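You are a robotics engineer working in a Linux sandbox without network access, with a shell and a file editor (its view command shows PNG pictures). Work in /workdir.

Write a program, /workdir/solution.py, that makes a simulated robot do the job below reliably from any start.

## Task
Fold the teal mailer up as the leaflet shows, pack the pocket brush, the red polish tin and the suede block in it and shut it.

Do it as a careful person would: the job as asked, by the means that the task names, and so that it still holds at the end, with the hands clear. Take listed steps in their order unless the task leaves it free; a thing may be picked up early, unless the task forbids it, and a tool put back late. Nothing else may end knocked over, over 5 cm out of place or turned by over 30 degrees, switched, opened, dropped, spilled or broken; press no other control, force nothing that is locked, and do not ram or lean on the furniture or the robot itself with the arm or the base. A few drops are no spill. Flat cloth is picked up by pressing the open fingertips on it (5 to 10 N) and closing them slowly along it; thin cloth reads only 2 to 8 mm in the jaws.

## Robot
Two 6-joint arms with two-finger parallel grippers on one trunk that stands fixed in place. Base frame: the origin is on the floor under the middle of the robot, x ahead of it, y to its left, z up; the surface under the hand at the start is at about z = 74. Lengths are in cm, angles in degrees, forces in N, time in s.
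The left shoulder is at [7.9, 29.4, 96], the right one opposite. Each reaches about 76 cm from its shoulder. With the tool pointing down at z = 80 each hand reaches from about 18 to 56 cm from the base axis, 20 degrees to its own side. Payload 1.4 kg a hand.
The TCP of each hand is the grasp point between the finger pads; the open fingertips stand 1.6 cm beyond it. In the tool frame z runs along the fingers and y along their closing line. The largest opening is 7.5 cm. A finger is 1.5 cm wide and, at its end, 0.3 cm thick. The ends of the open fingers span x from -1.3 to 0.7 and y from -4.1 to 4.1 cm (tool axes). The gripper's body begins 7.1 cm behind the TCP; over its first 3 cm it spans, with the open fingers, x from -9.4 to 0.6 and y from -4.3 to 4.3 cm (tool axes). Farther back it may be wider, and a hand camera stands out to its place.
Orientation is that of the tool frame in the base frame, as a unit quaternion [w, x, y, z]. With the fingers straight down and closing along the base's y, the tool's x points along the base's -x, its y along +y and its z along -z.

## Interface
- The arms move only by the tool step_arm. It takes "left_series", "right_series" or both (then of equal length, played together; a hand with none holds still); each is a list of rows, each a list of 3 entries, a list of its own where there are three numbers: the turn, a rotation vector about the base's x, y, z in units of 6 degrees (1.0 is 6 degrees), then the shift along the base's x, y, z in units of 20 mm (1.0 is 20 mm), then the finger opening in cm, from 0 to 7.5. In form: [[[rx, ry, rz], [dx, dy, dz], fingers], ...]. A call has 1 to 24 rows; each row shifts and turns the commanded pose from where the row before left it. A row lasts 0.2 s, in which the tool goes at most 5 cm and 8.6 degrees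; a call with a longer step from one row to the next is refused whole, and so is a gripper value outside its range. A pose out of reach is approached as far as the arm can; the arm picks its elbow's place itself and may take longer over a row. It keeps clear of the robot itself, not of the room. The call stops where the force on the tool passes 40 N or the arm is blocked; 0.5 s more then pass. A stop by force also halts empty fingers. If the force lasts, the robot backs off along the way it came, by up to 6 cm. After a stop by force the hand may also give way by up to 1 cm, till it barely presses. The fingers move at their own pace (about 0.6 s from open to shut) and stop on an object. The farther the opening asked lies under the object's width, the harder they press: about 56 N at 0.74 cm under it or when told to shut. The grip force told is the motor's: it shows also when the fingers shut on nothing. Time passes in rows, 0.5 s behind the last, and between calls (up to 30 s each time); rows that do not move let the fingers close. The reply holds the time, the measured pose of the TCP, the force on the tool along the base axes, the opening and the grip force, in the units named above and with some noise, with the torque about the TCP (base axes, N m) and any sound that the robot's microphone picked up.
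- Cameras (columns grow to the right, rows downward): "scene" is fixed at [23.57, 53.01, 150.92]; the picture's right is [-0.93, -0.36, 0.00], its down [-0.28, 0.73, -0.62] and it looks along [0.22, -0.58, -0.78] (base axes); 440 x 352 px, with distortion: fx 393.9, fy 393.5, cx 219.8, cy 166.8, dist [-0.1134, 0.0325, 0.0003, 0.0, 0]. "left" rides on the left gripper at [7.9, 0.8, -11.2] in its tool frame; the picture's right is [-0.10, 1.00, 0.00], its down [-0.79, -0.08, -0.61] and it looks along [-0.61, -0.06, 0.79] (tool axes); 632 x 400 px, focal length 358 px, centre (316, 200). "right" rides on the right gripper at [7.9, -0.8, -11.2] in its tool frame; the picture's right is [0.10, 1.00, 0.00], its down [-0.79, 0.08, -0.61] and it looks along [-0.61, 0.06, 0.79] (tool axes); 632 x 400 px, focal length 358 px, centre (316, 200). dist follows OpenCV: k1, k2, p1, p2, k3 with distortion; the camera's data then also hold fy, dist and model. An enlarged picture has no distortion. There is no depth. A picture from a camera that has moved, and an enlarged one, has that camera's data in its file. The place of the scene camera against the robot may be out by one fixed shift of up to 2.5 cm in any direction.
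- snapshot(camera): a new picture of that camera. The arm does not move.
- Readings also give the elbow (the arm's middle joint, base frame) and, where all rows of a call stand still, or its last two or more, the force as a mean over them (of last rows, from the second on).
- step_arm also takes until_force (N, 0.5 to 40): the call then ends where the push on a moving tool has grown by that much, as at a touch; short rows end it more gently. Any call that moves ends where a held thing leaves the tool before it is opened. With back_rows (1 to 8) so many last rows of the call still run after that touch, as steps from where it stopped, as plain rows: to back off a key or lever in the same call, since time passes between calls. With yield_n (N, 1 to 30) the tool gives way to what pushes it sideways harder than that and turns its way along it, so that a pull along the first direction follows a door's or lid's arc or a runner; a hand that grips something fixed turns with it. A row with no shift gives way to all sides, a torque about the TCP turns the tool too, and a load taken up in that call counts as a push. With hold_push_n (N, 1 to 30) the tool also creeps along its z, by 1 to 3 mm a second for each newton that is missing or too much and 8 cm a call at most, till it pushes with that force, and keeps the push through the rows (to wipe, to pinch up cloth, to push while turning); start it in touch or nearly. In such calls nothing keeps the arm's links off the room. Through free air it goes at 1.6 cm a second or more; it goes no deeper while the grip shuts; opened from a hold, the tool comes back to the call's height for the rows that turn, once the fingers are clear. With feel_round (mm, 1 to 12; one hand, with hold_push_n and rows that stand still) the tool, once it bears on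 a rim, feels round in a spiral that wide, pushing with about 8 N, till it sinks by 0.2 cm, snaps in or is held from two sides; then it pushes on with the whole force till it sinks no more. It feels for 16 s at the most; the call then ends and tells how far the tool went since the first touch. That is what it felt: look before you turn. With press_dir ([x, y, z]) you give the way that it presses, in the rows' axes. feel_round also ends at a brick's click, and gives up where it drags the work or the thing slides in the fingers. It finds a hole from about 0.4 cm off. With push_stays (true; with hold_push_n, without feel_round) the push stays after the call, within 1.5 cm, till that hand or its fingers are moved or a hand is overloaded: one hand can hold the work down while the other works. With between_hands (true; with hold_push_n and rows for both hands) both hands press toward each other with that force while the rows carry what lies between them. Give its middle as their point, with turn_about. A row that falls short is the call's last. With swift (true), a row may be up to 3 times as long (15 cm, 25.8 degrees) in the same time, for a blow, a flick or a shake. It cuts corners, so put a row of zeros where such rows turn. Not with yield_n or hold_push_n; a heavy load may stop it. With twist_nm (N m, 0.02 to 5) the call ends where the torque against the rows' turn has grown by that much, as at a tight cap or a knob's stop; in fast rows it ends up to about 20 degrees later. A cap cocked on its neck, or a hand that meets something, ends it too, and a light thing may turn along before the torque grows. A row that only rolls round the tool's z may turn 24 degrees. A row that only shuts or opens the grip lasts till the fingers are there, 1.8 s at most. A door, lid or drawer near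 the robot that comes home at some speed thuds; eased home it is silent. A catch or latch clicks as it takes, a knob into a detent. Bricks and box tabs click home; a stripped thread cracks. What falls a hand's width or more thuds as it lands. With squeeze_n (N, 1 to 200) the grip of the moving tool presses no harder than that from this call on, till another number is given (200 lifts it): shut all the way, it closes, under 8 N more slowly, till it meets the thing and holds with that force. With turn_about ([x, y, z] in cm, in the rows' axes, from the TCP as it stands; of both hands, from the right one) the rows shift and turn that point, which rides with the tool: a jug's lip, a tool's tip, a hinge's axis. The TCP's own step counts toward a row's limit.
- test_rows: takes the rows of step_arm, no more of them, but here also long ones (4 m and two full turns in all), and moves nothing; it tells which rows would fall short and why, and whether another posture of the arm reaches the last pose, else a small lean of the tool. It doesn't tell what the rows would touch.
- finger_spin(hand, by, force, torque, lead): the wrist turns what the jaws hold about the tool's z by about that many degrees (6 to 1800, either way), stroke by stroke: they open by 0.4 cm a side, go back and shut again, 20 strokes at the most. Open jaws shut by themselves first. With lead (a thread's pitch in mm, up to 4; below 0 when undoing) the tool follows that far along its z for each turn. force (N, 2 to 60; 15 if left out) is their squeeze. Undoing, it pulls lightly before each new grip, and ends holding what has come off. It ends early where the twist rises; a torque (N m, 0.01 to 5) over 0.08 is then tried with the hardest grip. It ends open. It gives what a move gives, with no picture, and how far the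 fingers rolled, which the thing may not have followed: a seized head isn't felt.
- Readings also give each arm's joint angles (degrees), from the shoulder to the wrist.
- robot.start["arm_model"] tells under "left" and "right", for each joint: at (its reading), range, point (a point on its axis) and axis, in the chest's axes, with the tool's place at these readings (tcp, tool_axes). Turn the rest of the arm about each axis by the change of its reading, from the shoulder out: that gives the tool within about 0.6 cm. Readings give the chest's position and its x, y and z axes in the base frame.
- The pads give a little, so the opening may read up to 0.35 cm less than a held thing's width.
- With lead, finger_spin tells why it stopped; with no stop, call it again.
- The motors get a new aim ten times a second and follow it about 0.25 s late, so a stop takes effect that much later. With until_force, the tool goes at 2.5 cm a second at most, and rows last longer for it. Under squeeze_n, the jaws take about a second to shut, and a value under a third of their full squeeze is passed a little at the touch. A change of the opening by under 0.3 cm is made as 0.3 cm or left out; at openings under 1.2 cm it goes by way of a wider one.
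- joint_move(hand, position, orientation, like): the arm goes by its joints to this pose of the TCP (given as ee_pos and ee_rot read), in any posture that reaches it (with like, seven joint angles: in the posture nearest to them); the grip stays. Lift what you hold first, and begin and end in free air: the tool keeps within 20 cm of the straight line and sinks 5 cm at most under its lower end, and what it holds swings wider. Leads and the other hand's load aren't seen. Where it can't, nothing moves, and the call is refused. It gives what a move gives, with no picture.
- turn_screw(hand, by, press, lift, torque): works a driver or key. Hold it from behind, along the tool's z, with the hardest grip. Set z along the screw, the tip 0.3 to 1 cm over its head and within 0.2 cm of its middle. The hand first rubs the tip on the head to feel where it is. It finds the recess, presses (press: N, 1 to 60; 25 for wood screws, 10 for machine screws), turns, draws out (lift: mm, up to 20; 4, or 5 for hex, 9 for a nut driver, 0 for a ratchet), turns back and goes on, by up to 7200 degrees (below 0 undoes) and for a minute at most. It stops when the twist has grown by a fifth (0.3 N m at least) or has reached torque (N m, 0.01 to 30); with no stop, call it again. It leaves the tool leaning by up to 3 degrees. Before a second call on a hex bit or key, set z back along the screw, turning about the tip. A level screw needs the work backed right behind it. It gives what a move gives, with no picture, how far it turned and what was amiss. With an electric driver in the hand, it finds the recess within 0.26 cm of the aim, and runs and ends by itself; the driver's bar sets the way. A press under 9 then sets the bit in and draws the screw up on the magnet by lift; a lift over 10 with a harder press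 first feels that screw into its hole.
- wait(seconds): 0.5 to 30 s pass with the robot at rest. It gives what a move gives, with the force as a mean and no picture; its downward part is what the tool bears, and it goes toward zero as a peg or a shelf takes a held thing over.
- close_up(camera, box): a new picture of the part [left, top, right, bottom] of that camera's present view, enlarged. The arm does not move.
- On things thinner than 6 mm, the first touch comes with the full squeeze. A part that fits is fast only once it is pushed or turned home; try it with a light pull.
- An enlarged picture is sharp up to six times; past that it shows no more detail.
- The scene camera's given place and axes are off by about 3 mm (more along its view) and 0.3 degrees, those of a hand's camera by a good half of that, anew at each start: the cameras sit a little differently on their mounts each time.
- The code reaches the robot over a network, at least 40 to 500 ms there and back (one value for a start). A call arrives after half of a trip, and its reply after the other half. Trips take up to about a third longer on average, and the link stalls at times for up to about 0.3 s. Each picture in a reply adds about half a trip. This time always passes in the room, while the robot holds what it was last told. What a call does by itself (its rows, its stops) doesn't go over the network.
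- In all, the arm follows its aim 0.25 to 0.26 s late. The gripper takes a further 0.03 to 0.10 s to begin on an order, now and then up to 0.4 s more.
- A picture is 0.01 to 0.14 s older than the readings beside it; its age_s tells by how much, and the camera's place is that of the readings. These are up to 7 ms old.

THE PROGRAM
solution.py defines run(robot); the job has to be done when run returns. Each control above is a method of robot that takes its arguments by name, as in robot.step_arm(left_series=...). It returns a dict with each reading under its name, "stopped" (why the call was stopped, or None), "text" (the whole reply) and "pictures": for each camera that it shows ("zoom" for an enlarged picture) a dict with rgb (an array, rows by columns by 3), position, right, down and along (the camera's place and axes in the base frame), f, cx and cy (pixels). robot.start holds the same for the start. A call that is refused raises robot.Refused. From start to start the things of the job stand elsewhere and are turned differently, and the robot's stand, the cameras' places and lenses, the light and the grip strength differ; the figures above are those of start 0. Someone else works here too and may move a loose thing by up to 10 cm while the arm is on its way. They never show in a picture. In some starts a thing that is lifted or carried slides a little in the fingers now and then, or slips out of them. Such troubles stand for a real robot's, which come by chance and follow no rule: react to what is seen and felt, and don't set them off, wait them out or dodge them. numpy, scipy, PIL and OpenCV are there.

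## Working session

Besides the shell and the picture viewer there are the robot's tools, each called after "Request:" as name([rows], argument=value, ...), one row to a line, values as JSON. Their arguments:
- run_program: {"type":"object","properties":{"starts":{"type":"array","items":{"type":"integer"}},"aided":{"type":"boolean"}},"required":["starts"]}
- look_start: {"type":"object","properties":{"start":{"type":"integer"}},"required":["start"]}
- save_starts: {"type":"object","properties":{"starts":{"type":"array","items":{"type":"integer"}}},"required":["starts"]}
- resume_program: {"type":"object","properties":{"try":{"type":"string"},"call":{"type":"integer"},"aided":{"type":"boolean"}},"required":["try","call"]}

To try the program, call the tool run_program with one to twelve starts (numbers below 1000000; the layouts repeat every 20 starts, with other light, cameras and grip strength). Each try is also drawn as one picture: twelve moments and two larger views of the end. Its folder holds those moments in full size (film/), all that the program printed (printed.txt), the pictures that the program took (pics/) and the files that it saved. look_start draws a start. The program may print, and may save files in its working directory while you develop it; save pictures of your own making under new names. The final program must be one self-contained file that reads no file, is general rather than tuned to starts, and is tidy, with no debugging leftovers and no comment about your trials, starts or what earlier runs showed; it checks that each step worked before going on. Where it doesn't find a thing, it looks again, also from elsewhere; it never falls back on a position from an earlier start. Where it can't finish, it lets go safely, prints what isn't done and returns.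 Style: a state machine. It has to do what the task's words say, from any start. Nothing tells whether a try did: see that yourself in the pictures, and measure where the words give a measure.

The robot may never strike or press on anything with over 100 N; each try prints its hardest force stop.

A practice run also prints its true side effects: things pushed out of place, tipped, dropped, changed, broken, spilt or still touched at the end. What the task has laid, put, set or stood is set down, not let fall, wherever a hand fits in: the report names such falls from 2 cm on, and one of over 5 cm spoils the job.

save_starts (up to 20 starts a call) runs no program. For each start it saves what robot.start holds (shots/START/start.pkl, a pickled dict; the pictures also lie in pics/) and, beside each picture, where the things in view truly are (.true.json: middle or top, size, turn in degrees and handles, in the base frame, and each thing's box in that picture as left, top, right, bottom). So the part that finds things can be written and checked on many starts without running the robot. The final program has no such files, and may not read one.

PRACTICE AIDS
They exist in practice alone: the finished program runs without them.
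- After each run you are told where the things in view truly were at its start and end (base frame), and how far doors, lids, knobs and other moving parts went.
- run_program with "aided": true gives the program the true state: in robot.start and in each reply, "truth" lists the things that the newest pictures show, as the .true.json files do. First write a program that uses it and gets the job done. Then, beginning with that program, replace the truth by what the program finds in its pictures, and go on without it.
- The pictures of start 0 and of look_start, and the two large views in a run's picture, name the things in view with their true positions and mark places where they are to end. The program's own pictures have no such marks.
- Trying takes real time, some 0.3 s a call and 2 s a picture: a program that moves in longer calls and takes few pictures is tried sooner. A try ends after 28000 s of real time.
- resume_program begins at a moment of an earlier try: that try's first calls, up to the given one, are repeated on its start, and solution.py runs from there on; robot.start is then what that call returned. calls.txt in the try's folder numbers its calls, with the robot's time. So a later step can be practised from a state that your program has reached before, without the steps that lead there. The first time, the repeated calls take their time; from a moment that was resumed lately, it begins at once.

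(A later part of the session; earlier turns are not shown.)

Request:
run_program(starts=[407,400,401,402,403,409,410,413,414,416,418,437])

```text
start 407: the program ran to its end; ended at 1259 s after 574 calls; force stops 0; side effects: none; picture: runs/123_start407/film.png
truly, at the start (base frame, cm): teal mailer middle [32.3, 11.1, 74.1], turned -73.0 degrees; pocket brush middle [59.0, 40.8, 75.0], turned -9.0 degrees; teal mailer inside top [32.7, 11.2, 74.2], turned -73.0 degrees; red polish tin middle [42.6, -21.5, 74.9], turned -23.0 degrees; suede block middle [41.9, -13.3, 74.9], turned -69.0 degrees; teal mailer right front ear middle [28.2, -0.5, 74.1], turned to -0.0 degrees (shut 90.0, open 0.0); teal mailer right wall top middle [36.2, -1.8, 74.1], turned to -0.0 degrees (shut 90.0, open 0.0); teal mailer right inner wall middle [37.0, -4.5, 74.1], turned to -0.0 degrees (shut 90.0, open 0.0); teal mailer right outer wall middle [35.4, 0.9, 74.1], turned to -0.0 degrees (shut 90.0, open 0.0); teal mailer front wall middle [25.2, 9.0, 74.1], turned to 0.0 degrees (shut 90.0, open 0.0); teal mailer right back ear middle [42.2, 3.7, 74.1], turned to 0.0 degrees (shut 90.0, open 0.0); teal mailer left outer wall middle [29.2, 21.4, 74.1], turned to -0.0 degrees (shut 90.0, open 0.0); teal mailer left front ear middle [22.5, 18.5, 74.1], turned to -0.0 degrees (shut 90.0, open 0.0); teal mailer left wall top middle [28.4, 24.1, 74.1], turned to -0.0 degrees (shut 90.0, open 0.0); teal mailer left inner wall middle [27.6, 26.7, 74.1], turned to -0.0 degrees (shut 90.0, open 0.0); teal mailer left back ear middle [36.4, 22.7, 74.1], turned to 0.0 degrees (shut 90.0, open 0.0)
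truly, at the end (base frame, cm): teal mailer right wall top middle [44.2, -8.2, 79.3], turned to 95.8 degrees (shut 90.0, open 0.0); teal mailer left wall top middle [44.0, 7.6, 79.3], turned to 94.6 degrees (shut 90.0, open 0.0); teal mailer right outer wall middle [44.2, -8.4, 76.7], turned to 89.5 degrees (shut 90.0, open 0.0); teal mailer right inner wall middle [44.2, -7.9, 76.7], turned to 83.4 degrees (shut 90.0, open 0.0); teal mailer right lid wing middle [44.2, -7.4, 77.2], turned to 94.5 degrees (shut 90.0, open 0.0); teal mailer left outer wall middle [44.0, 7.8, 76.7], turned to 89.5 degrees (shut 90.0, open 0.0); teal mailer left inner wall middle [44.1, 7.3, 76.7], turned to 84.5 degrees (shut 90.0, open 0.0); teal mailer left lid wing middle [44.0, 6.9, 77.2], turned to 90.5 degrees (shut 90.0, open 0.0); teal mailer front wall middle [39.3, -0.4, 76.7], turned to 89.5 degrees (shut 90.0, open 0.0); teal mailer tuck flap middle [39.5, -0.4, 76.6], turned to 88.0 degrees (shut 90.0, open 0.0); teal mailer lid middle [44.1, -0.3, 79.1], turned to 91.5 degrees (shut 90.0, open 0.0); teal mailer back wall middle [48.9, -0.3, 76.7], turned to 91.0 degrees (shut 90.0, open 0.0); leaflet middle [67.0, 11.1, 87.3], turned -91.0 degrees
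truly, parts that move: teal mailer right front ear turns from 90 (shut) to 0 (open) degrees: -0 at the start, -0 to 163.7 on the way, 89.4 at the end; teal mailer right wall top turns from 90 (shut) to 0 (open) degrees: -0 at the start, -0.1 to 103.4 on the way, 95.8 at the end; teal mailer right inner wall turns from 90 (shut) to 0 (open) degrees: -0 at the start, -0 to 107.1 on the way, 83.4 at the end; teal mailer right outer wall turns from 90 (shut) to 0 (open) degrees: -0 at the start, -0 to 90.5 on the way, 89.5 at the end; teal mailer front wall turns from 90 (shut) to 0 (open) degrees: 0 at the start, 0 to 90.7 on the way, 89.5 at the end; teal mailer right back ear turns from 90 (shut) to 0 (open) degrees: 0 at the start, -57.6 to 172 on the way, 89.4 at the end; teal mailer left outer wall turns from 90 (shut) to 0 (open) degrees: -0 at the start, -0 to 90.5 on the way, 89.5 at the end; teal mailer left front ear turns from 90 (shut) to 0 (open) degrees: -0 at the start, -0 to 165.8 on the way, 89.4 at the end
The mailer is folded, packed and shut.

start 400: the program ran to its end; ended at 1232 s after 608 calls; force stops 0; side effects: none; picture: runs/123_start400/film.png
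truly, at the start (base frame, cm): teal mailer middle [34.1, 3.6, 74.1], turned -84.0 degrees; pocket brush middle [56.4, 25.4, 75.0], turned -64.0 degrees; teal mailer inside top [34.5, 3.7, 74.2], turned -84.0 degrees; red polish tin middle [49.7, -10.9, 74.9], turned -119.0 degrees; suede block middle [40.3, -20.6, 74.9], turned -17.0 degrees; teal mailer left inner wall middle [32.4, 19.8, 74.1], turned to -0.0 degrees (shut 90.0, open 0.0); teal mailer left wall top middle [32.7, 17.1, 74.1], turned to -0.0 degrees (shut 90.0, open 0.0); teal mailer right inner wall middle [35.8, -12.6, 74.1], turned to -0.0 degrees (shut 90.0, open 0.0); teal mailer right wall top middle [35.5, -9.8, 74.1], turned to -0.0 degrees (shut 90.0, open 0.0); teal mailer left outer wall middle [33.0, 14.3, 74.1], turned to -0.0 degrees (shut 90.0, open 0.0); teal mailer right front ear middle [27.9, -7.0, 74.1], turned to -0.0 degrees (shut 90.0, open 0.0); teal mailer right outer wall middle [35.2, -7.0, 74.1], turned to -0.0 degrees (shut 90.0, open 0.0); teal mailer left back ear middle [40.3, 14.3, 74.1], turned to 0.0 degrees (shut 90.0, open 0.0); teal mailer left front ear middle [25.8, 12.7, 74.1], turned to -0.0 degrees (shut 90.0, open 0.0); teal mailer right back ear middle [42.4, -5.5, 74.1], turned to 0.0 degrees (shut 90.0, open 0.0); teal mailer left lid wing middle [48.0, 14.3, 74.1], turned to 0.0 degrees (shut 90.0, open 0.0)
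truly, at the end (base frame, cm): teal mailer left wall top middle [44.2, 8.1, 79.3], turned to 94.3 degrees (shut 90.0, open 0.0); teal mailer right wall top middle [44.6, -7.7, 79.3], turned to 96.6 degrees (shut 90.0, open 0.0); teal mailer left outer wall middle [44.2, 8.3, 76.7], turned to 89.5 degrees (shut 90.0, open 0.0); teal mailer left lid wing middle [44.2, 7.5, 77.2], turned to 88.8 degrees (shut 90.0, open 0.0); teal mailer left inner wall middle [44.2, 7.8, 76.7], turned to 84.9 degrees (shut 90.0, open 0.0); teal mailer right outer wall middle [44.6, -7.9, 76.7], turned to 89.5 degrees (shut 90.0, open 0.0); teal mailer right inner wall middle [44.6, -7.4, 76.7], turned to 82.5 degrees (shut 90.0, open 0.0); teal mailer right lid wing middle [44.5, -7.0, 77.2], turned to 92.6 degrees (shut 90.0, open 0.0); teal mailer lid middle [44.4, 0.2, 79.1], turned to 91.3 degrees (shut 90.0, open 0.0); teal mailer front wall middle [39.5, 0.1, 76.7], turned to 89.3 degrees (shut 90.0, open 0.0); teal mailer tuck flap middle [39.7, 0.1, 76.6], turned to 88.2 degrees (shut 90.0, open 0.0); teal mailer back wall middle [49.2, 0.3, 76.7], turned to 91.2 degrees (shut 90.0, open 0.0)
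truly, parts that move: teal mailer left inner wall turns from 90 (shut) to 0 (open) degrees: -0 at the start, -0 to 107.1 on the way, 84.9 at the end; teal mailer left wall top turns from 90 (shut) to 0 (open) degrees: -0 at the start, -0.1 to 103.4 on the way, 94.3 at the end; teal mailer right inner wall turns from 90 (shut) to 0 (open) degrees: -0 at the start, -0 to 102 on the way, 82.5 at the end; teal mailer right wall top turns from 90 (shut) to 0 (open) degrees: -0 at the start, -0.1 to 103.6 on the way, 96.6 at the end; teal mailer left outer wall turns from 90 (shut) to 0 (open) degrees: -0 at the start, -0 to 90.5 on the way, 89.5 at the end; teal mailer right front ear turns from 90 (shut) to 0 (open) degrees: -0 at the start, -0 to 163.7 on the way, 89.4 at the end; teal mailer right outer wall turns from 90 (shut) to 0 (open) degrees: -0 at the start, -0 to 90.5 on the way, 89.5 at the end; teal mailer left back ear turns from 90 (shut) to 0 (open) degrees: 0 at the start, -53.6 to 169.3 on the way, 89.5 at the end
The mailer is folded, packed and shut.

start 401: the program ran to its end; ended at 1074 s after 538 calls; force stops 0; side effects: none; picture: runs/123_start401/film.png
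truly, at the start (base frame, cm): teal mailer middle [43.2, -2.6, 74.1], turned -100.0 degrees; pocket brush middle [62.7, 31.4, 75.0], turned 105.0 degrees; teal mailer inside top [43.6, -2.7, 74.2], turned -100.0 degrees; red polish tin middle [57.3, -35.2, 74.9], turned -175.0 degrees; suede block middle [68.3, -20.0, 74.9], turned -95.0 degrees; teal mailer left front ear middle [37.8, 8.4, 74.1], turned to -0.0 degrees (shut 90.0, open 0.0); teal mailer front wall middle [35.9, -1.3, 74.1], turned to 0.0 degrees (shut 90.0, open 0.0); teal mailer left outer wall middle [45.1, 7.9, 74.1], turned to -0.0 degrees (shut 90.0, open 0.0); teal mailer left wall top middle [45.6, 10.7, 74.1], turned to -0.0 degrees (shut 90.0, open 0.0); teal mailer left inner wall middle [46.1, 13.4, 74.1], turned to -0.0 degrees (shut 90.0, open 0.0); teal mailer right front ear middle [34.2, -11.1, 74.1], turned to -0.0 degrees (shut 90.0, open 0.0); teal mailer right inner wall middle [40.3, -18.7, 74.1], turned to -0.0 degrees (shut 90.0, open 0.0); teal mailer right wall top middle [40.8, -16.0, 74.1], turned to -0.0 degrees (shut 90.0, open 0.0); teal mailer right outer wall middle [41.3, -13.2, 74.1], turned to -0.0 degrees (shut 90.0, open 0.0); teal mailer left back ear middle [52.1, 5.8, 74.1], turned to 0.0 degrees (shut 90.0, open 0.0); teal mailer back wall middle [50.5, -4.0, 74.1], turned to -0.0 degrees (shut 90.0, open 0.0)
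truly, at the end (base frame, cm): teal mailer right wall top middle [42.2, -7.9, 79.3], turned to 94.3 degrees (shut 90.0, open 0.0); teal mailer left wall top middle [43.4, 7.8, 79.3], turned to 94.8 degrees (shut 90.0, open 0.0); teal mailer right outer wall middle [42.2, -8.2, 76.7], turned to 89.5 degrees (shut 90.0, open 0.0); teal mailer left outer wall middle [43.5, 8.0, 76.7], turned to 89.5 degrees (shut 90.0, open 0.0); teal mailer right inner wall middle [42.2, -7.6, 76.7], turned to 84.9 degrees (shut 90.0, open 0.0); teal mailer left lid wing middle [43.4, 7.1, 77.2], turned to 90.6 degrees (shut 90.0, open 0.0); teal mailer right lid wing middle [42.2, -7.2, 77.2], turned to 94.2 degrees (shut 90.0, open 0.0); teal mailer front wall middle [37.9, 0.3, 76.7], turned to 89.4 degrees (shut 90.0, open 0.0); teal mailer lid middle [42.8, -0.1, 79.1], turned to 91.4 degrees (shut 90.0, open 0.0); teal mailer back wall middle [47.6, -0.5, 76.7], turned to 91.0 degrees (shut 90.0, open 0.0)
truly, parts that move: teal mailer left front ear turns from 90 (shut) to 0 (open) degrees: -0 at the start, -0 to 164.8 on the way, 89.4 at the end; teal mailer front wall turns from 90 (shut) to 0 (open) degrees: 0 at the start, 0 to 90.8 on the way, 89.4 at the end; teal mailer left outer wall turns from 90 (shut) to 0 (open) degrees: -0 at the start, -0 to 90.5 on the way, 89.5 at the end; teal mailer left wall top turns from 90 (shut) to 0 (open) degrees: -0 at the start, -0 to 103.5 on the way, 94.8 at the end; teal mailer left inner wall turns from 90 (shut) to 0 (open) degrees: -0 at the start, -0 to 107.6 on the way, 84.3 at the end; teal mailer right front ear turns from 90 (shut) to 0 (open) degrees: -0 at the start, -0 to 166.6 on the way, 89.4 at the end; teal mailer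 right inner wall turns from 90 (shut) to 0 (open) degrees: -0 at the start, -0 to 108.1 on the way, 84.9 at the end; teal mailer right wall top turns from 90 (shut) to 0 (open) degrees: -0 at the start, -0 to 103.2 on the way, 94.3 at the end
The mailer is folded, packed and shut.

start 402: the program ran to its end; ended at 1114 s after 545 calls; force stops 0; side effects: none; picture: runs/123_start402/film.png
truly, at the start (base frame, cm): teal mailer middle [27.7, 1.3, 74.1], turned -120.0 degrees; pocket brush middle [59.6, 28.2, 75.0], turned -168.0 degrees; teal mailer inside top [28.0, 1.1, 74.2], turned -120.0 degrees; red polish tin middle [56.0, -24.0, 74.9], turned 126.0 degrees; suede block middle [38.0, -26.0, 74.9], turned -173.0 degrees; teal mailer right lid wing middle [36.0, -14.1, 74.1], turned to 0.0 degrees (shut 90.0, open 0.0); teal mailer right back ear middle [29.0, -11.0, 74.1], turned to 0.0 degrees (shut 90.0, open 0.0); teal mailer lid middle [40.5, -6.1, 74.1], turned to -0.0 degrees (shut 90.0, open 0.0); teal mailer tuck flap middle [46.6, -9.6, 74.1], turned to -0.0 degrees (shut 90.0, open 0.0); teal mailer back wall middle [34.1, -2.5, 74.1], turned to -0.0 degrees (shut 90.0, open 0.0); teal mailer front wall middle [21.3, 5.0, 74.1], turned to 0.0 degrees (shut 90.0, open 0.0); teal mailer left front ear middle [26.3, 13.5, 74.1], turned to -0.0 degrees (shut 90.0, open 0.0); teal mailer right outer wall middle [22.3, -8.0, 74.1], turned to -0.0 degrees (shut 90.0, open 0.0); teal mailer right wall top middle [20.9, -10.5, 74.1], turned to -0.0 degrees (shut 90.0, open 0.0); teal mailer left outer wall middle [33.0, 10.5, 74.1], turned to -0.0 degrees (shut 90.0, open 0.0); teal mailer right inner wall middle [19.5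, -12.8, 74.1], turned to -0.0 degrees (shut 90.0, open 0.0)
truly, at the end (base frame, cm): teal mailer left wall top middle [43.4, 8.0, 79.3], turned to 94.3 degrees (shut 90.0, open 0.0); teal mailer right wall top middle [43.7, -7.7, 79.3], turned to 94.2 degrees (shut 90.0, open 0.0); teal mailer left outer wall middle [43.4, 8.3, 76.7], turned to 89.5 degrees (shut 90.0, open 0.0); teal mailer right outer wall middle [43.7, -7.9, 76.7], turned to 89.5 degrees (shut 90.0, open 0.0); teal mailer left lid wing middle [43.4, 7.4, 77.2], turned to 89.2 degrees (shut 90.0, open 0.0); teal mailer right inner wall middle [43.7, -7.4, 76.7], turned to 85.0 degrees (shut 90.0, open 0.0); teal mailer right lid wing middle [43.7, -7.0, 77.2], turned to 91.6 degrees (shut 90.0, open 0.0); teal mailer lid middle [43.6, 0.2, 79.1], turned to 91.5 degrees (shut 90.0, open 0.0); teal mailer front wall middle [38.7, 0.1, 76.7], turned to 89.5 degrees (shut 90.0, open 0.0); teal mailer tuck flap middle [38.9, 0.1, 76.6], turned to 88.0 degrees (shut 90.0, open 0.0); teal mailer back wall middle [48.4, 0.3, 76.7], turned to 91.0 degrees (shut 90.0, open 0.0)
truly, parts that move: teal mailer right lid wing turns from 90 (shut) to 0 (open) degrees: 0 at the start, 0 to 172 on the way, 91.6 at the end; teal mailer right back ear turns from 90 (shut) to 0 (open) degrees: 0 at the start, -49.1 to 170.7 on the way, 89.4 at the end; teal mailer lid turns from 90 (shut) to 0 (open) degrees: -0 at the start, -2.8 to 91.5 on the way, 91.5 at the end; teal mailer tuck flap turns from 90 (shut) to 0 (open) degrees: -0 at the start, -0 to 130.6 on the way, 88 at the end; teal mailer back wall turns from 90 (shut) to 0 (open) degrees: -0 at the start, -0.1 to 164.5 on the way, 91 at the end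; teal mailer front wall turns from 90 (shut) to 0 (open) degrees: 0 at the start, 0 to 91.3 on the way, 89.5 at the end; teal mailer left front ear turns from 90 (shut) to 0 (open) degrees: -0 at the start, -0 to 171 on the way, 89.4 at the end; teal mailer right outer wall turns from 90 (shut) to 0 (open) degrees: -0 at the start, -0 to 90.5 on the way, 89.5 at the end
The mailer is folded, packed and shut.

start 403: the program ran to its end; ended at 711 s after 320 calls; force stops 0; side effects: none; picture: runs/123_start403/film.png
truly, at the start (base frame, cm): teal mailer middle [28.2, -7.1, 74.1], turned -118.0 degrees; pocket brush middle [50.3, 16.8, 75.0], turned -76.0 degrees; teal mailer inside top [28.6, -7.3, 74.2], turned -118.0 degrees; red polish tin middle [56.4, -25.9, 74.9], turned -64.0 degrees; suede block middle [43.7, -28.9, 74.9], turned 125.0 degrees; teal mailer left front ear middle [26.5, 5.1, 74.1], turned to -0.0 degrees (shut 90.0, open 0.0); teal mailer left outer wall middle [33.2, 2.3, 74.1], turned to -0.0 degrees (shut 90.0, open 0.0); teal mailer left wall top middle [34.6, 4.8, 74.1], turned to -0.0 degrees (shut 90.0, open 0.0); teal mailer left inner wall middle [35.9, 7.3, 74.1], turned to -0.0 degrees (shut 90.0, open 0.0); teal mailer front wall middle [21.7, -3.7, 74.1], turned to 0.0 degrees (shut 90.0, open 0.0); teal mailer left back ear middle [39.3, -1.8, 74.1], turned to 0.0 degrees (shut 90.0, open 0.0); teal mailer back wall middle [34.8, -10.6, 74.1], turned to -0.0 degrees (shut 90.0, open 0.0); teal mailer right outer wall middle [23.2, -16.6, 74.1], turned to -0.0 degrees (shut 90.0, open 0.0); teal mailer left lid wing middle [45.7, -6.0, 74.1], turned to 0.0 degrees (shut 90.0, open 0.0); teal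 mailer lid middle [41.3, -14.0, 74.1], turned to -0.0 degrees (shut 90.0, open 0.0); teal mailer right back ear middle [30.0, -19.3, 74.1], turned to 0.0 degrees (shut 90.0, open 0.0)
truly, at the end (base frame, cm): teal mailer middle [33.8, -6.7, 74.1], turned 170.0 degrees; pocket brush middle [59.6, 29.2, 75.0], turned -120.0 degrees; teal mailer inside top [33.7, -7.1, 74.2], turned 170.0 degrees; red polish tin middle [59.4, -33.8, 74.9], turned -26.0 degrees; suede block middle [44.2, -36.9, 74.9], turned 90.0 degrees; teal mailer tuck flap middle [32.7, -12.7, 91.0], turned to 1.0 degrees (shut 90.0, open 0.0); teal mailer lid middle [32.8, -12.2, 84.0], turned to -0.5 degrees (shut 90.0, open 0.0); teal mailer left lid wing middle [41.8, -13.9, 84.1], turned to 0.1 degrees (shut 90.0, open 0.0); teal mailer right lid wing middle [23.7, -10.6, 84.1], turned to 0.1 degrees (shut 90.0, open 0.0); teal mailer left back ear middle [41.8, -14.7, 76.4], turned to -41.8 degrees (shut 90.0, open 0.0); teal mailer back wall middle [32.9, -11.6, 76.7], turned to 85.8 degrees (shut 90.0, open 0.0); teal mailer right back ear middle [23.4, -11.3, 76.4], turned to -42.2 degrees (shut 90.0, open 0.0); teal mailer left outer wall middle [44.3, -8.6, 74.1], turned to 0.1 degrees (shut 90.0, open 0.0); teal mailer left wall top middle [47.1, -9.1, 74.1], turned to -0.0 degrees (shut 90.0, open 0.0); teal mailer left inner wall middle [49.8, -9.6, 74.1], turned to 0.0 degrees (shut 90.0, open 0.0); teal mailer right outer wall middle [23.2, -4.8, 74.1], turned to 0.4 degrees (shut 90.0, open 0.0)
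truly, parts that move: teal mailer left front ear turns from 90 (shut) to 0 (open) degrees: -0 at the start, -0.3 to 0.1 on the way, -0.3 at the end; teal mailer left outer wall turns from 90 (shut) to 0 (open) degrees: -0 at the start, -0 to 0.5 on the way, 0.1 at the end; teal mailer left wall top turns from 90 (shut) to 0 (open) degrees: -0 at the start, -0.1 to -0 on the way, -0 at the end; teal mailer left inner wall turns from 90 (shut) to 0 (open) degrees: -0 at the start, -0 to 0.1 on the way, 0 at the end; teal mailer front wall turns from 90 (shut) to 0 (open) degrees: 0 at the start, 0 to 62.5 on the way, 30.3 at the end; teal mailer left back ear turns from 90 (shut) to 0 (open) degrees: 0 at the start, -81.9 to 0.1 on the way, -41.8 at the end; teal mailer back wall turns from 90 (shut) to 0 (open) degrees: -0 at the start, -0 to 169.1 on the way, 85.8 at the end; teal mailer right outer wall turns from 90 (shut) to 0 (open) degrees: -0 at the start, -0 to 0.5 on the way, 0.4 at the end
Trying again: the mailer does not look as it should
Stopped: could not raise the front wall. Not done: raising front and back wall, folding the ears, locking the side walls, packing the things, folding wings and tuck flap, shutting the lid.

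start 409: the program ran to its end; ended at 1152 s after 560 calls; force stops 0; side effects: none; picture: runs/123_start409/film.png
truly, at the start (base frame, cm): teal mailer middle [41.1, -4.5, 74.1], turned -112.0 degrees; pocket brush middle [53.4, 19.4, 75.0], turned -10.0 degrees; teal mailer inside top [41.5, -4.6, 74.2], turned -112.0 degrees; red polish tin middle [65.1, -39.6, 74.9], turned 12.0 degrees; suede block middle [43.8, -28.6, 74.9], turned 52.0 degrees; teal mailer right inner wall middle [34.9, -19.5, 74.1], turned to -0.0 degrees (shut 90.0, open 0.0); teal mailer right wall top middle [36.0, -17.0, 74.1], turned to -0.0 degrees (shut 90.0, open 0.0); teal mailer right outer wall middle [37.0, -14.4, 74.1], turned to -0.0 degrees (shut 90.0, open 0.0); teal mailer right front ear middle [30.6, -10.9, 74.1], turned to -0.0 degrees (shut 90.0, open 0.0); teal mailer right back ear middle [44.1, -16.4, 74.1], turned to 0.0 degrees (shut 90.0, open 0.0); teal mailer front wall middle [34.3, -1.7, 74.1], turned to 0.0 degrees (shut 90.0, open 0.0); teal mailer right lid wing middle [51.4, -18.6, 74.1], turned to 0.0 degrees (shut 90.0, open 0.0); teal mailer left front ear middle [38.2, 7.5, 74.1], turned to -0.0 degrees (shut 90.0, open 0.0); teal mailer back wall middle [48.0, -7.3, 74.1], turned to -0.0 degrees (shut 90.0, open 0.0); teal mailer left outer wall middle [45.2, 5.4, 74.1], turned to -0.0 degrees (shut 90.0, open 0.0); teal mailer lid middle [54.8, -10.1, 74.1], turned to -0.0 degrees (shut 90.0, open 0.0)
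truly, at the end (base frame, cm): teal mailer left wall top middle [42.3, 8.2, 79.3], turned to 94.6 degrees (shut 90.0, open 0.0); teal mailer right wall top middle [42.9, -7.6, 79.3], turned to 88.6 degrees (shut 90.0, open 0.0); teal mailer left outer wall middle [42.3, 8.4, 76.7], turned to 89.5 degrees (shut 90.0, open 0.0); teal mailer left lid wing middle [42.3, 7.5, 77.2], turned to 90.7 degrees (shut 90.0, open 0.0); teal mailer right outer wall middle [42.9, -7.8, 76.7], turned to 89.5 degrees (shut 90.0, open 0.0); teal mailer right inner wall middle [42.8, -7.3, 76.8], turned to 90.6 degrees (shut 90.0, open 0.0); teal mailer right lid wing middle [42.8, -6.8, 77.2], turned to 93.4 degrees (shut 90.0, open 0.0); teal mailer lid middle [42.6, 0.3, 79.1], turned to 91.3 degrees (shut 90.0, open 0.0); teal mailer front wall middle [37.7, 0.1, 76.7], turned to 89.3 degrees (shut 90.0, open 0.0); teal mailer tuck flap middle [37.9, 0.1, 76.6], turned to 88.2 degrees (shut 90.0, open 0.0); teal mailer back wall middle [47.4, 0.5, 76.7], turned to 91.1 degrees (shut 90.0, open 0.0)
truly, parts that move: teal mailer right inner wall turns from 90 (shut) to 0 (open) degrees: -0 at the start, -0 to 107.9 on the way, 90.6 at the end; teal mailer right wall top turns from 90 (shut) to 0 (open) degrees: -0 at the start, -0 to 103.4 on the way, 88.6 at the end; teal mailer right outer wall turns from 90 (shut) to 0 (open) degrees: -0 at the start, -0.2 to 90.5 on the way, 89.5 at the end; teal mailer right front ear turns from 90 (shut) to 0 (open) degrees: -0 at the start, -0 to 161.3 on the way, 89.4 at the end; teal mailer right back ear turns from 90 (shut) to 0 (open) degrees: 0 at the start, -41.8 to 172 on the way, 89.4 at the end; teal mailer front wall turns from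 90 (shut) to 0 (open) degrees: 0 at the start, 0 to 90.9 on the way, 89.3 at the end; teal mailer right lid wing turns from 90 (shut) to 0 (open) degrees: 0 at the start, 0 to 172 on the way, 93.4 at the end; teal mailer left front ear turns from 90 (shut) to 0 (open) degrees: -0 at the start, -0 to 166 on the way, 89.4 at the end
Trying again: the tuck flap has sprung free
The mailer is folded, packed and shut.

start 410: the program ran to its end; ended at 1305 s after 568 calls; force stops 0; side effects: none; picture: runs/123_start410/film.png
truly, at the start (base frame, cm): teal mailer middle [44.6, -6.1, 74.1], turned -74.0 degrees; pocket brush middle [51.3, 19.0, 75.0], turned -58.0 degrees; teal mailer inside top [45.0, -6.0, 74.2], turned -74.0 degrees; red polish tin middle [61.0, -32.0, 74.9], turned -29.0 degrees; suede block middle [64.1, -4.0, 75.1], turned 22.0 degrees; teal mailer left inner wall middle [40.1, 9.6, 74.1], turned to -0.0 degrees (shut 90.0, open 0.0); teal mailer left front ear middle [34.9, 1.5, 74.1], turned to -0.0 degrees (shut 90.0, open 0.0); teal mailer left wall top middle [40.9, 6.9, 74.1], turned to -0.0 degrees (shut 90.0, open 0.0); teal mailer left outer wall middle [41.7, 4.2, 74.1], turned to -0.0 degrees (shut 90.0, open 0.0); teal mailer front wall middle [37.5, -8.1, 74.1], turned to -0.0 degrees (shut 90.0, open 0.0); teal mailer right front ear middle [40.3, -17.6, 74.1], turned to -0.0 degrees (shut 90.0, open 0.0); teal mailer left back ear middle [48.9, 5.5, 74.1], turned to 0.0 degrees (shut 90.0, open 0.0); teal mailer right outer wall middle [47.5, -16.3, 74.1], turned to 0.0 degrees (shut 90.0, open 0.0); teal mailer right wall top middle [48.3, -19.1, 74.1], turned to 0.0 degrees (shut 90.0, open 0.0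); teal mailer right inner wall middle [49.1, -21.7, 74.1], turned to 0.0 degrees (shut 90.0, open 0.0); teal mailer back wall middle [51.8, -4.0, 74.1], turned to -0.0 degrees (shut 90.0, open 0.0)
truly, at the end (base frame, cm): teal mailer right wall top middle [43.5, -7.5, 79.3], turned to 95.7 degrees (shut 90.0, open 0.0); teal mailer left wall top middle [43.9, 8.2, 79.3], turned to 94.9 degrees (shut 90.0, open 0.0); teal mailer right outer wall middle [43.5, -7.7, 76.7], turned to 89.5 degrees (shut 90.0, open 0.0); teal mailer right inner wall middle [43.5, -7.2, 76.7], turned to 83.4 degrees (shut 90.0, open 0.0); teal mailer left outer wall middle [43.9, 8.5, 76.7], turned to 89.5 degrees (shut 90.0, open 0.0); teal mailer right lid wing middle [43.5, -6.7, 77.2], turned to 95.1 degrees (shut 90.0, open 0.0); teal mailer left inner wall middle [43.8, 8.0, 76.7], turned to 84.3 degrees (shut 90.0, open 0.0); teal mailer left lid wing middle [43.8, 7.6, 77.2], turned to 90.4 degrees (shut 90.0, open 0.0); teal mailer front wall middle [38.8, 0.5, 76.7], turned to 89.4 degrees (shut 90.0, open 0.0); teal mailer lid middle [43.7, 0.4, 79.1], turned to 91.5 degrees (shut 90.0, open 0.0); teal mailer tuck flap middle [39.0, 0.5, 76.6], turned to 88.0 degrees (shut 90.0, open 0.0); teal mailer back wall middle [48.5, 0.3, 76.7], turned to 91.0 degrees (shut 90.0, open 0.0)
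truly, parts that move: teal mailer left inner wall turns from 90 (shut) to 0 (open) degrees: -0 at the start, -0.1 to 106.7 on the way, 84.3 at the end; teal mailer left front ear turns from 90 (shut) to 0 (open) degrees: -0 at the start, -0 to 168.4 on the way, 89.4 at the end; teal mailer left wall top turns from 90 (shut) to 0 (open) degrees: -0 at the start, -0.1 to 103.3 on the way, 94.9 at the end; teal mailer left outer wall turns from 90 (shut) to 0 (open) degrees: -0 at the start, -0 to 90.5 on the way, 89.5 at the end; teal mailer front wall turns from 90 (shut) to 0 (open) degrees: -0 at the start, -0 to 90.5 on the way, 89.4 at the end; teal mailer right front ear turns from 90 (shut) to 0 (open) degrees: -0 at the start, -0 to 166.2 on the way, 89.4 at the end; teal mailer left back ear turns from 90 (shut) to 0 (open) degrees: 0 at the start, -73.3 to 172 on the way, 89.4 at the end; teal mailer right outer wall turns from 90 (shut) to 0 (open) degrees: 0 at the start, 0 to 90.5 on the way, 89.5 at the end
The mailer is folded, packed and shut.

start 413: the program ran to its end; ended at 1191 s after 558 calls; force stops 0; side effects: none; picture: runs/123_start413/film.png
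truly, at the start (base frame, cm): teal mailer middle [30.7, 7.0, 74.1], turned -61.0 degrees; pocket brush middle [50.5, 29.2, 75.0], turned 169.0 degrees; teal mailer inside top [31.1, 7.2, 74.2], turned -61.0 degrees; red polish tin middle [36.4, -29.1, 74.9], turned -56.0 degrees; suede block middle [53.6, -37.4, 74.9], turned -2.0 degrees; teal mailer back wall middle [37.3, 10.6, 74.1], turned to -0.0 degrees (shut 90.0, open 0.0); teal mailer left outer wall middle [25.6, 16.4, 74.1], turned to -0.0 degrees (shut 90.0, open 0.0); teal mailer left back ear middle [32.4, 19.2, 74.1], turned to 0.0 degrees (shut 90.0, open 0.0); teal mailer front wall middle [24.2, 3.5, 74.1], turned to 0.0 degrees (shut 90.0, open 0.0); teal mailer left wall top middle [24.3, 18.9, 74.1], turned to -0.0 degrees (shut 90.0, open 0.0); teal mailer left front ear middle [19.6, 12.3, 74.1], turned to -0.0 degrees (shut 90.0, open 0.0); teal mailer lid middle [43.7, 14.1, 74.1], turned to -0.0 degrees (shut 90.0, open 0.0); teal mailer left inner wall middle [23.0, 21.3, 74.1], turned to -0.0 degrees (shut 90.0, open 0.0); teal mailer left lid wing middle [39.5, 22.2, 74.1], turned to 0.0 degrees (shut 90.0, open 0.0); teal mailer right back ear middle [41.9, 1.8, 74.1], turned to 0.0 degrees (shut 90.0, open 0.0); teal mailer right outer wall middle [35.9, -2.4, 74.1], turned to -0.0 degrees (shut 90.0, open 0.0)
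truly, at the end (base frame, cm): teal mailer right wall top middle [44.1, -8.0, 79.3], turned to 96.6 degrees (shut 90.0, open 0.0); teal mailer left wall top middle [44.3, 7.7, 79.3], turned to 93.9 degrees (shut 90.0, open 0.0); teal mailer right outer wall middle [44.1, -8.2, 76.7], turned to 89.5 degrees (shut 90.0, open 0.0); teal mailer left outer wall middle [44.3, 8.0, 76.7], turned to 89.5 degrees (shut 90.0, open 0.0); teal mailer right inner wall middle [44.1, -7.7, 76.7], turned to 82.6 degrees (shut 90.0, open 0.0); teal mailer right lid wing middle [44.1, -7.2, 77.2], turned to 96.0 degrees (shut 90.0, open 0.0); teal mailer left inner wall middle [44.3, 7.5, 76.7], turned to 85.3 degrees (shut 90.0, open 0.0); teal mailer left lid wing middle [44.3, 7.1, 77.2], turned to 89.5 degrees (shut 90.0, open 0.0); teal mailer front wall middle [39.3, -0.1, 76.7], turned to 89.5 degrees (shut 90.0, open 0.0); teal mailer lid middle [44.2, -0.1, 79.1], turned to 91.5 degrees (shut 90.0, open 0.0); teal mailer tuck flap middle [39.5, -0.1, 76.6], turned to 88.0 degrees (shut 90.0, open 0.0); teal mailer back wall middle [49.0, -0.2, 76.7], turned to 91.0 degrees (shut 90.0, open 0.0); leaflet middle [67.0, 7.8, 87.3], turned -90.0 degrees
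truly, parts that move: teal mailer back wall turns from 90 (shut) to 0 (open) degrees: -0 at the start, -0.1 to 168.5 on the way, 91 at the end; teal mailer left outer wall turns from 90 (shut) to 0 (open) degrees: -0 at the start, -0 to 90.5 on the way, 89.5 at the end; teal mailer left back ear turns from 90 (shut) to 0 (open) degrees: 0 at the start, -66.2 to 167.9 on the way, 89.4 at the end; teal mailer front wall turns from 90 (shut) to 0 (open) degrees: 0 at the start, 0 to 91.1 on the way, 89.5 at the end; teal mailer left wall top turns from 90 (shut) to 0 (open) degrees: -0 at the start, -0 to 103.3 on the way, 93.9 at the end; teal mailer left front ear turns from 90 (shut) to 0 (open) degrees: -0 at the start, -0 to 169.7 on the way, 89.4 at the end; teal mailer lid turns from 90 (shut) to 0 (open) degrees: -0 at the start, -2.5 to 91.5 on the way, 91.5 at the end; teal mailer left inner wall turns from 90 (shut) to 0 (open) degrees: -0 at the start, -0 to 107.5 on the way, 85.3 at the end
The mailer is folded, packed and shut.

start 414: the program ran to its end; ended at 1236 s after 614 calls; force stops 0; side effects: none; picture: runs/123_start414/film.png
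truly, at the start (base frame, cm): teal mailer middle [39.6, 2.9, 74.1], turned -59.0 degrees; pocket brush middle [49.5, 29.1, 75.0], turned -73.0 degrees; teal mailer inside top [39.9, 3.1, 74.2], turned -59.0 degrees; red polish tin middle [39.0, -32.2, 74.9], turned -148.0 degrees; suede block middle [58.1, -18.2, 74.9], turned -126.0 degrees; teal mailer right front ear middle [38.5, -9.3, 74.1], turned to -0.0 degrees (shut 90.0, open 0.0); teal mailer left front ear middle [28.2, 7.6, 74.1], turned to -0.0 degrees (shut 90.0, open 0.0); teal mailer right inner wall middle [48.0, -11.0, 74.1], turned to -0.0 degrees (shut 90.0, open 0.0); teal mailer right wall top middle [46.6, -8.6, 74.1], turned to -0.0 degrees (shut 90.0, open 0.0); teal mailer left outer wall middle [34.0, 12.1, 74.1], turned to -0.0 degrees (shut 90.0, open 0.0); teal mailer right outer wall middle [45.1, -6.2, 74.1], turned to -0.0 degrees (shut 90.0, open 0.0); teal mailer left wall top middle [32.5, 14.5, 74.1], turned to -0.0 degrees (shut 90.0, open 0.0); teal mailer left inner wall middle [31.1, 16.8, 74.1], turned to -0.0 degrees (shut 90.0, open 0.0); teal mailer front wall middle [33.2, -0.9, 74.1], turned to 0.0 degrees (shut 90.0, open 0.0); teal mailer left back ear middle [40.6, 15.2, 74.1], turned to 0.0 degrees (shut 90.0, open 0.0); teal mailer right back ear middle [50.9, -1.8, 74.1], turned to 0.0 degrees (shut 90.0, open 0.0)
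truly, at the end (base frame, cm): teal mailer right wall top middle [44.9, -7.4, 79.3], turned to 94.9 degrees (shut 90.0, open 0.0); teal mailer left wall top middle [45.8, 8.3, 79.3], turned to 93.3 degrees (shut 90.0, open 0.0); teal mailer right outer wall middle [44.9, -7.7, 76.7], turned to 89.5 degrees (shut 90.0, open 0.0); teal mailer left outer wall middle [45.8, 8.5, 76.7], turned to 89.5 degrees (shut 90.0, open 0.0); teal mailer right inner wall middle [45.0, -7.2, 76.7], turned to 84.3 degrees (shut 90.0, open 0.0); teal mailer right lid wing middle [45.0, -6.8, 77.2], turned to 89.5 degrees (shut 90.0, open 0.0); teal mailer left lid wing middle [45.7, 7.6, 77.2], turned to 92.5 degrees (shut 90.0, open 0.0); teal mailer front wall middle [40.5, 0.7, 76.7], turned to 89.4 degrees (shut 90.0, open 0.0); teal mailer tuck flap middle [40.7, 0.7, 76.6], turned to 88.1 degrees (shut 90.0, open 0.0); teal mailer lid middle [45.4, 0.4, 79.1], turned to 91.4 degrees (shut 90.0, open 0.0); teal mailer back wall middle [50.2, 0.2, 76.7], turned to 91.1 degrees (shut 90.0, open 0.0)
truly, parts that move: teal mailer right front ear turns from 90 (shut) to 0 (open) degrees: -0 at the start, -0 to 162 on the way, 89.4 at the end; teal mailer left front ear turns from 90 (shut) to 0 (open) degrees: -0 at the start, -0 to 167.1 on the way, 89.4 at the end; teal mailer right inner wall turns from 90 (shut) to 0 (open) degrees: -0 at the start, -0 to 107.7 on the way, 84.3 at the end; teal mailer right wall top turns from 90 (shut) to 0 (open) degrees: -0 at the start, -0 to 103.4 on the way, 94.9 at the end; teal mailer left outer wall turns from 90 (shut) to 0 (open) degrees: -0 at the start, -0 to 90.5 on the way, 89.5 at the end; teal mailer right outer wall turns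 from 90 (shut) to 0 (open) degrees: -0 at the start, -0 to 90.5 on the way, 89.5 at the end; teal mailer left wall top turns from 90 (shut) to 0 (open) degrees: -0 at the start, -0.1 to 103 on the way, 93.3 at the end; teal mailer left inner wall turns from 90 (shut) to 0 (open) degrees: -0 at the start, -0.1 to 107.6 on the way, 85.9 at the end
The mailer is folded, packed and shut.

start 416: the program ran to its end; ended at 1240 s after 589 calls; force stops 0; side effects: none; picture: runs/123_start416/film.png
truly, at the start (base frame, cm): teal mailer middle [46.5, -1.5, 74.1], turned -115.0 degrees; pocket brush middle [55.4, 25.7, 75.0], turned -135.0 degrees; teal mailer inside top [46.8, -1.7, 74.2], turned -115.0 degrees; red polish tin middle [58.9, -22.5, 74.9], turned 151.0 degrees; suede block middle [46.4, -28.3, 74.9], turned 141.0 degrees; teal mailer right inner wall middle [39.5, -16.3, 74.1], turned to -0.0 degrees (shut 90.0, open 0.0); teal mailer right wall top middle [40.7, -13.8, 74.1], turned to -0.0 degrees (shut 90.0, open 0.0); teal mailer right outer wall middle [41.9, -11.2, 74.1], turned to -0.0 degrees (shut 90.0, open 0.0); teal mailer left front ear middle [44.1, 10.6, 74.1], turned to -0.0 degrees (shut 90.0, open 0.0); teal mailer right front ear middle [35.6, -7.4, 74.1], turned to -0.0 degrees (shut 90.0, open 0.0); teal mailer front wall middle [39.8, 1.6, 74.1], turned to 0.0 degrees (shut 90.0, open 0.0); teal mailer right back ear middle [48.8, -13.6, 74.1], turned to 0.0 degrees (shut 90.0, open 0.0); teal mailer left outer wall middle [51.0, 8.1, 74.1], turned to -0.0 degrees (shut 90.0, open 0.0); teal mailer left wall top middle [52.3, 10.7, 74.1], turned to -0.0 degrees (shut 90.0, open 0.0); teal mailer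 left inner wall middle [53.4, 13.2, 74.1], turned to -0.0 degrees (shut 90.0, open 0.0); teal mailer right lid wing middle [56.0, -16.2, 74.1], turned to 0.0 degrees (shut 90.0, open 0.0)
truly, at the end (base frame, cm): teal mailer left wall top middle [44.0, 7.8, 79.3], turned to 93.2 degrees (shut 90.0, open 0.0); teal mailer right wall top middle [43.7, -7.9, 79.3], turned to 95.1 degrees (shut 90.0, open 0.0); teal mailer left outer wall middle [44.1, 8.0, 76.7], turned to 89.5 degrees (shut 90.0, open 0.0); teal mailer right outer wall middle [43.7, -8.2, 76.7], turned to 89.5 degrees (shut 90.0, open 0.0); teal mailer left lid wing middle [44.0, 7.2, 77.2], turned to 89.4 degrees (shut 90.0, open 0.0); teal mailer right lid wing middle [43.7, -7.3, 77.2], turned to 88.9 degrees (shut 90.0, open 0.0); teal mailer right inner wall middle [43.7, -7.7, 76.7], turned to 84.1 degrees (shut 90.0, open 0.0); teal mailer front wall middle [39.0, 0.1, 76.7], turned to 89.5 degrees (shut 90.0, open 0.0); teal mailer tuck flap middle [39.2, 0.0, 76.6], turned to 88.0 degrees (shut 90.0, open 0.0); teal mailer lid middle [43.9, -0.1, 79.1], turned to 91.5 degrees (shut 90.0, open 0.0); teal mailer back wall middle [48.7, -0.2, 76.7], turned to 91.0 degrees (shut 90.0, open 0.0)
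truly, parts that move: teal mailer right inner wall turns from 90 (shut) to 0 (open) degrees: -0 at the start, -0.1 to 104.1 on the way, 84.1 at the end; teal mailer right wall top turns from 90 (shut) to 0 (open) degrees: -0 at the start, -0.1 to 103.2 on the way, 95.1 at the end; teal mailer right outer wall turns from 90 (shut) to 0 (open) degrees: -0 at the start, -0 to 90.5 on the way, 89.5 at the end; teal mailer left front ear turns from 90 (shut) to 0 (open) degrees: -0 at the start, -0 to 165.9 on the way, 89.4 at the end; teal mailer right front ear turns from 90 (shut) to 0 (open) degrees: -0 at the start, -0 to 170.1 on the way, 89.4 at the end; teal mailer front wall turns from 90 (shut) to 0 (open) degrees: 0 at the start, 0 to 90.8 on the way, 89.5 at the end; teal mailer right back ear turns from 90 (shut) to 0 (open) degrees: 0 at the start, -58.6 to 172 on the way, 89.4 at the end; teal mailer left outer wall turns from 90 (shut) to 0 (open) degrees: -0 at the start, -0 to 90.5 on the way, 89.5 at the end
Trying again: the tuck flap has sprung free
The mailer is folded, packed and shut.

start 418: the program ran to its end; ended at 1249 s after 572 calls; force stops 0; side effects: none; picture: runs/123_start418/film.png
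truly, at the start (base frame, cm): teal mailer middle [44.0, -8.5, 74.1], turned -55.0 degrees; pocket brush middle [39.2, 34.0, 75.0], turned -141.0 degrees; teal mailer inside top [44.3, -8.3, 74.2], turned -55.0 degrees; red polish tin middle [59.6, -31.8, 74.9], turned 62.0 degrees; suede block middle [59.2, -13.0, 75.0], turned 78.0 degrees; teal mailer right front ear middle [43.6, -20.8, 74.1], turned to -0.0 degrees (shut 90.0, open 0.0); teal mailer front wall middle [37.9, -12.7, 74.1], turned to -0.0 degrees (shut 90.0, open 0.0); teal mailer right outer wall middle [50.0, -17.3, 74.1], turned to 0.0 degrees (shut 90.0, open 0.0); teal mailer right wall top middle [51.7, -19.6, 74.1], turned to 0.0 degrees (shut 90.0, open 0.0); teal mailer left inner wall middle [34.7, 4.9, 74.1], turned to -0.0 degrees (shut 90.0, open 0.0); teal mailer right inner wall middle [53.2, -21.9, 74.1], turned to 0.0 degrees (shut 90.0, open 0.0); teal mailer left wall top middle [36.3, 2.6, 74.1], turned to -0.0 degrees (shut 90.0, open 0.0); teal mailer left front ear middle [32.3, -4.5, 74.1], turned to -0.0 degrees (shut 90.0, open 0.0); teal mailer left outer wall middle [37.9, 0.3, 74.1], turned to -0.0 degrees (shut 90.0, open 0.0); teal mailer right back ear middle [55.6, -12.5, 74.1], turned to -0.0 degrees (shut 90.0, open 0.0); teal mailer back wall middle [50.1, -4.2, 74.1], turned to -0.0 degrees (shut 90.0, open 0.0)
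truly, at the end (base frame, cm): teal mailer right wall top middle [42.8, -8.0, 79.3], turned to 95.7 degrees (shut 90.0, open 0.0); teal mailer left wall top middle [44.0, 7.7, 79.3], turned to 94.3 degrees (shut 90.0, open 0.0); teal mailer right outer wall middle [42.8, -8.2, 76.7], turned to 89.5 degrees (shut 90.0, open 0.0); teal mailer right inner wall middle [42.8, -7.7, 76.7], turned to 83.5 degrees (shut 90.0, open 0.0); teal mailer right lid wing middle [42.8, -7.2, 77.2], turned to 93.2 degrees (shut 90.0, open 0.0); teal mailer left outer wall middle [44.0, 8.0, 76.7], turned to 89.5 degrees (shut 90.0, open 0.0); teal mailer left lid wing middle [43.9, 7.1, 77.2], turned to 89.9 degrees (shut 90.0, open 0.0); teal mailer left inner wall middle [44.0, 7.4, 76.7], turned to 84.9 degrees (shut 90.0, open 0.0); teal mailer front wall middle [38.5, 0.2, 76.7], turned to 89.5 degrees (shut 90.0, open 0.0); teal mailer tuck flap middle [38.7, 0.2, 76.6], turned to 88.0 degrees (shut 90.0, open 0.0); teal mailer lid middle [43.4, -0.1, 79.1], turned to 91.5 degrees (shut 90.0, open 0.0); teal mailer back wall middle [48.2, -0.5, 76.7], turned to 91.0 degrees (shut 90.0, open 0.0)
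truly, parts that move: teal mailer right front ear turns from 90 (shut) to 0 (open) degrees: -0 at the start, -0 to 167.5 on the way, 89.4 at the end; teal mailer front wall turns from 90 (shut) to 0 (open) degrees: -0 at the start, -0 to 90.9 on the way, 89.5 at the end; teal mailer right outer wall turns from 90 (shut) to 0 (open) degrees: 0 at the start, 0 to 90.5 on the way, 89.5 at the end; teal mailer right wall top turns from 90 (shut) to 0 (open) degrees: 0 at the start, -0.3 to 103.4 on the way, 95.7 at the end; teal mailer left inner wall turns from 90 (shut) to 0 (open) degrees: -0 at the start, -0 to 107.1 on the way, 84.9 at the end; teal mailer right inner wall turns from 90 (shut) to 0 (open) degrees: 0 at the start, 0 to 107.7 on the way, 83.5 at the end; teal mailer left wall top turns from 90 (shut) to 0 (open) degrees: -0 at the start, -0 to 103.2 on the way, 94.3 at the end; teal mailer left front ear turns from 90 (shut) to 0 (open) degrees: -0 at the start, -0 to 162 on the way, 89.4 at the end
The mailer is folded, packed and shut.

start 437: the program ran to its end; ended at 1571 s after 729 calls; force stops 1, the hardest at 40 N; side effects: none; picture: runs/123_start437/film.png
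truly, at the start (base frame, cm): teal mailer middle [39.2, -1.1, 74.1], turned 106.0 degrees; pocket brush middle [40.6, 28.8, 75.0], turned -20.0 degrees; teal mailer inside top [38.8, -1.2, 74.2], turned 106.0 degrees; red polish tin middle [34.2, -28.9, 74.9], turned 92.0 degrees; suede block middle [45.6, -26.2, 74.9], turned -125.0 degrees; teal mailer left back ear middle [34.9, -12.7, 74.1], turned to 0.0 degrees (shut 90.0, open 0.0); teal mailer left wall top middle [42.9, -14.1, 74.1], turned to -0.0 degrees (shut 90.0, open 0.0); teal mailer left inner wall middle [43.7, -16.8, 74.1], turned to -0.0 degrees (shut 90.0, open 0.0); teal mailer left lid wing middle [27.4, -14.1, 74.1], turned to 0.0 degrees (shut 90.0, open 0.0); teal mailer left outer wall middle [42.1, -11.4, 74.1], turned to -0.0 degrees (shut 90.0, open 0.0); teal mailer right back ear middle [29.4, 6.4, 74.1], turned to 0.0 degrees (shut 90.0, open 0.0); teal mailer right lid wing middle [22.3, 3.5, 74.1], turned to 0.0 degrees (shut 90.0, open 0.0); teal mailer back wall middle [32.0, -3.2, 74.1], turned to -0.0 degrees (shut 90.0, open 0.0); teal mailer right outer wall middle [36.2, 9.1, 74.1], turned to -0.0 degrees (shut 90.0, open 0.0); teal mailer lid middle [25.0, -5.2, 74.1], turned to -0.0 degrees (shut 90.0, open 0.0); teal mailer right wall top middle [35.4, 11.9, 74.1], turned to -0.0 degrees (shut 90.0, open 0.0)
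truly, at the end (base frame, cm): teal mailer right wall top middle [43.4, -8.0, 79.3], turned to 95.0 degrees (shut 90.0, open 0.0); teal mailer left wall top middle [43.6, 7.8, 79.3], turned to 94.5 degrees (shut 90.0, open 0.0); teal mailer right outer wall middle [43.4, -8.2, 76.7], turned to 89.5 degrees (shut 90.0, open 0.0); teal mailer left outer wall middle [43.6, 8.0, 76.7], turned to 89.5 degrees (shut 90.0, open 0.0); teal mailer right inner wall middle [43.4, -7.7, 76.7], turned to 84.2 degrees (shut 90.0, open 0.0); teal mailer left lid wing middle [43.5, 7.2, 77.2], turned to 88.8 degrees (shut 90.0, open 0.0); teal mailer left inner wall middle [43.6, 7.5, 76.7], turned to 84.7 degrees (shut 90.0, open 0.0); teal mailer right lid wing middle [43.4, -7.1, 77.2], turned to 96.5 degrees (shut 90.0, open 0.0); teal mailer front wall middle [38.6, -0.1, 76.7], turned to 89.5 degrees (shut 90.0, open 0.0); teal mailer tuck flap middle [38.8, -0.1, 76.6], turned to 88.0 degrees (shut 90.0, open 0.0); teal mailer lid middle [43.5, -0.1, 79.1], turned to 91.5 degrees (shut 90.0, open 0.0); teal mailer back wall middle [48.3, -0.1, 76.7], turned to 91.0 degrees (shut 90.0, open 0.0)
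truly, parts that move: teal mailer left back ear turns from 90 (shut) to 0 (open) degrees: 0 at the start, -24.6 to 168.9 on the way, 89.4 at the end; teal mailer left wall top turns from 90 (shut) to 0 (open) degrees: -0 at the start, -0 to 103.3 on the way, 94.5 at the end; teal mailer left inner wall turns from 90 (shut) to 0 (open) degrees: -0 at the start, -0 to 107.3 on the way, 84.7 at the end; teal mailer left lid wing turns from 90 (shut) to 0 (open) degrees: 0 at the start, 0 to 172 on the way, 88.8 at the end; teal mailer left outer wall turns from 90 (shut) to 0 (open) degrees: -0 at the start, -0 to 90.5 on the way, 89.5 at the end; teal mailer right back ear turns from 90 (shut) to 0 (open) degrees: 0 at the start, -24.6 to 171.2 on the way, 89.4 at the end; teal mailer right lid wing turns from 90 (shut) to 0 (open) degrees: 0 at the start, 0 to 172 on the way, 96.5 at the end; teal mailer back wall turns from 90 (shut) to 0 (open) degrees: -0 at the start, -0 to 153.2 on the way, 91 at the end
Trying again: stopped in row 4 (right hand): the held thing left the tool; the commanded pose is now the measured one
Trying again: the right hand does not reach [56. -4. 84.]
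Trying again: the right hand does not reach [56. -4. 84.]
Trying again: stopped in row 7 (left hand): the force on the tool passed its limit at 40 N (the readings are from after the stop); the commanded pose is now the measured one
The mailer is folded, packed and shut.
```

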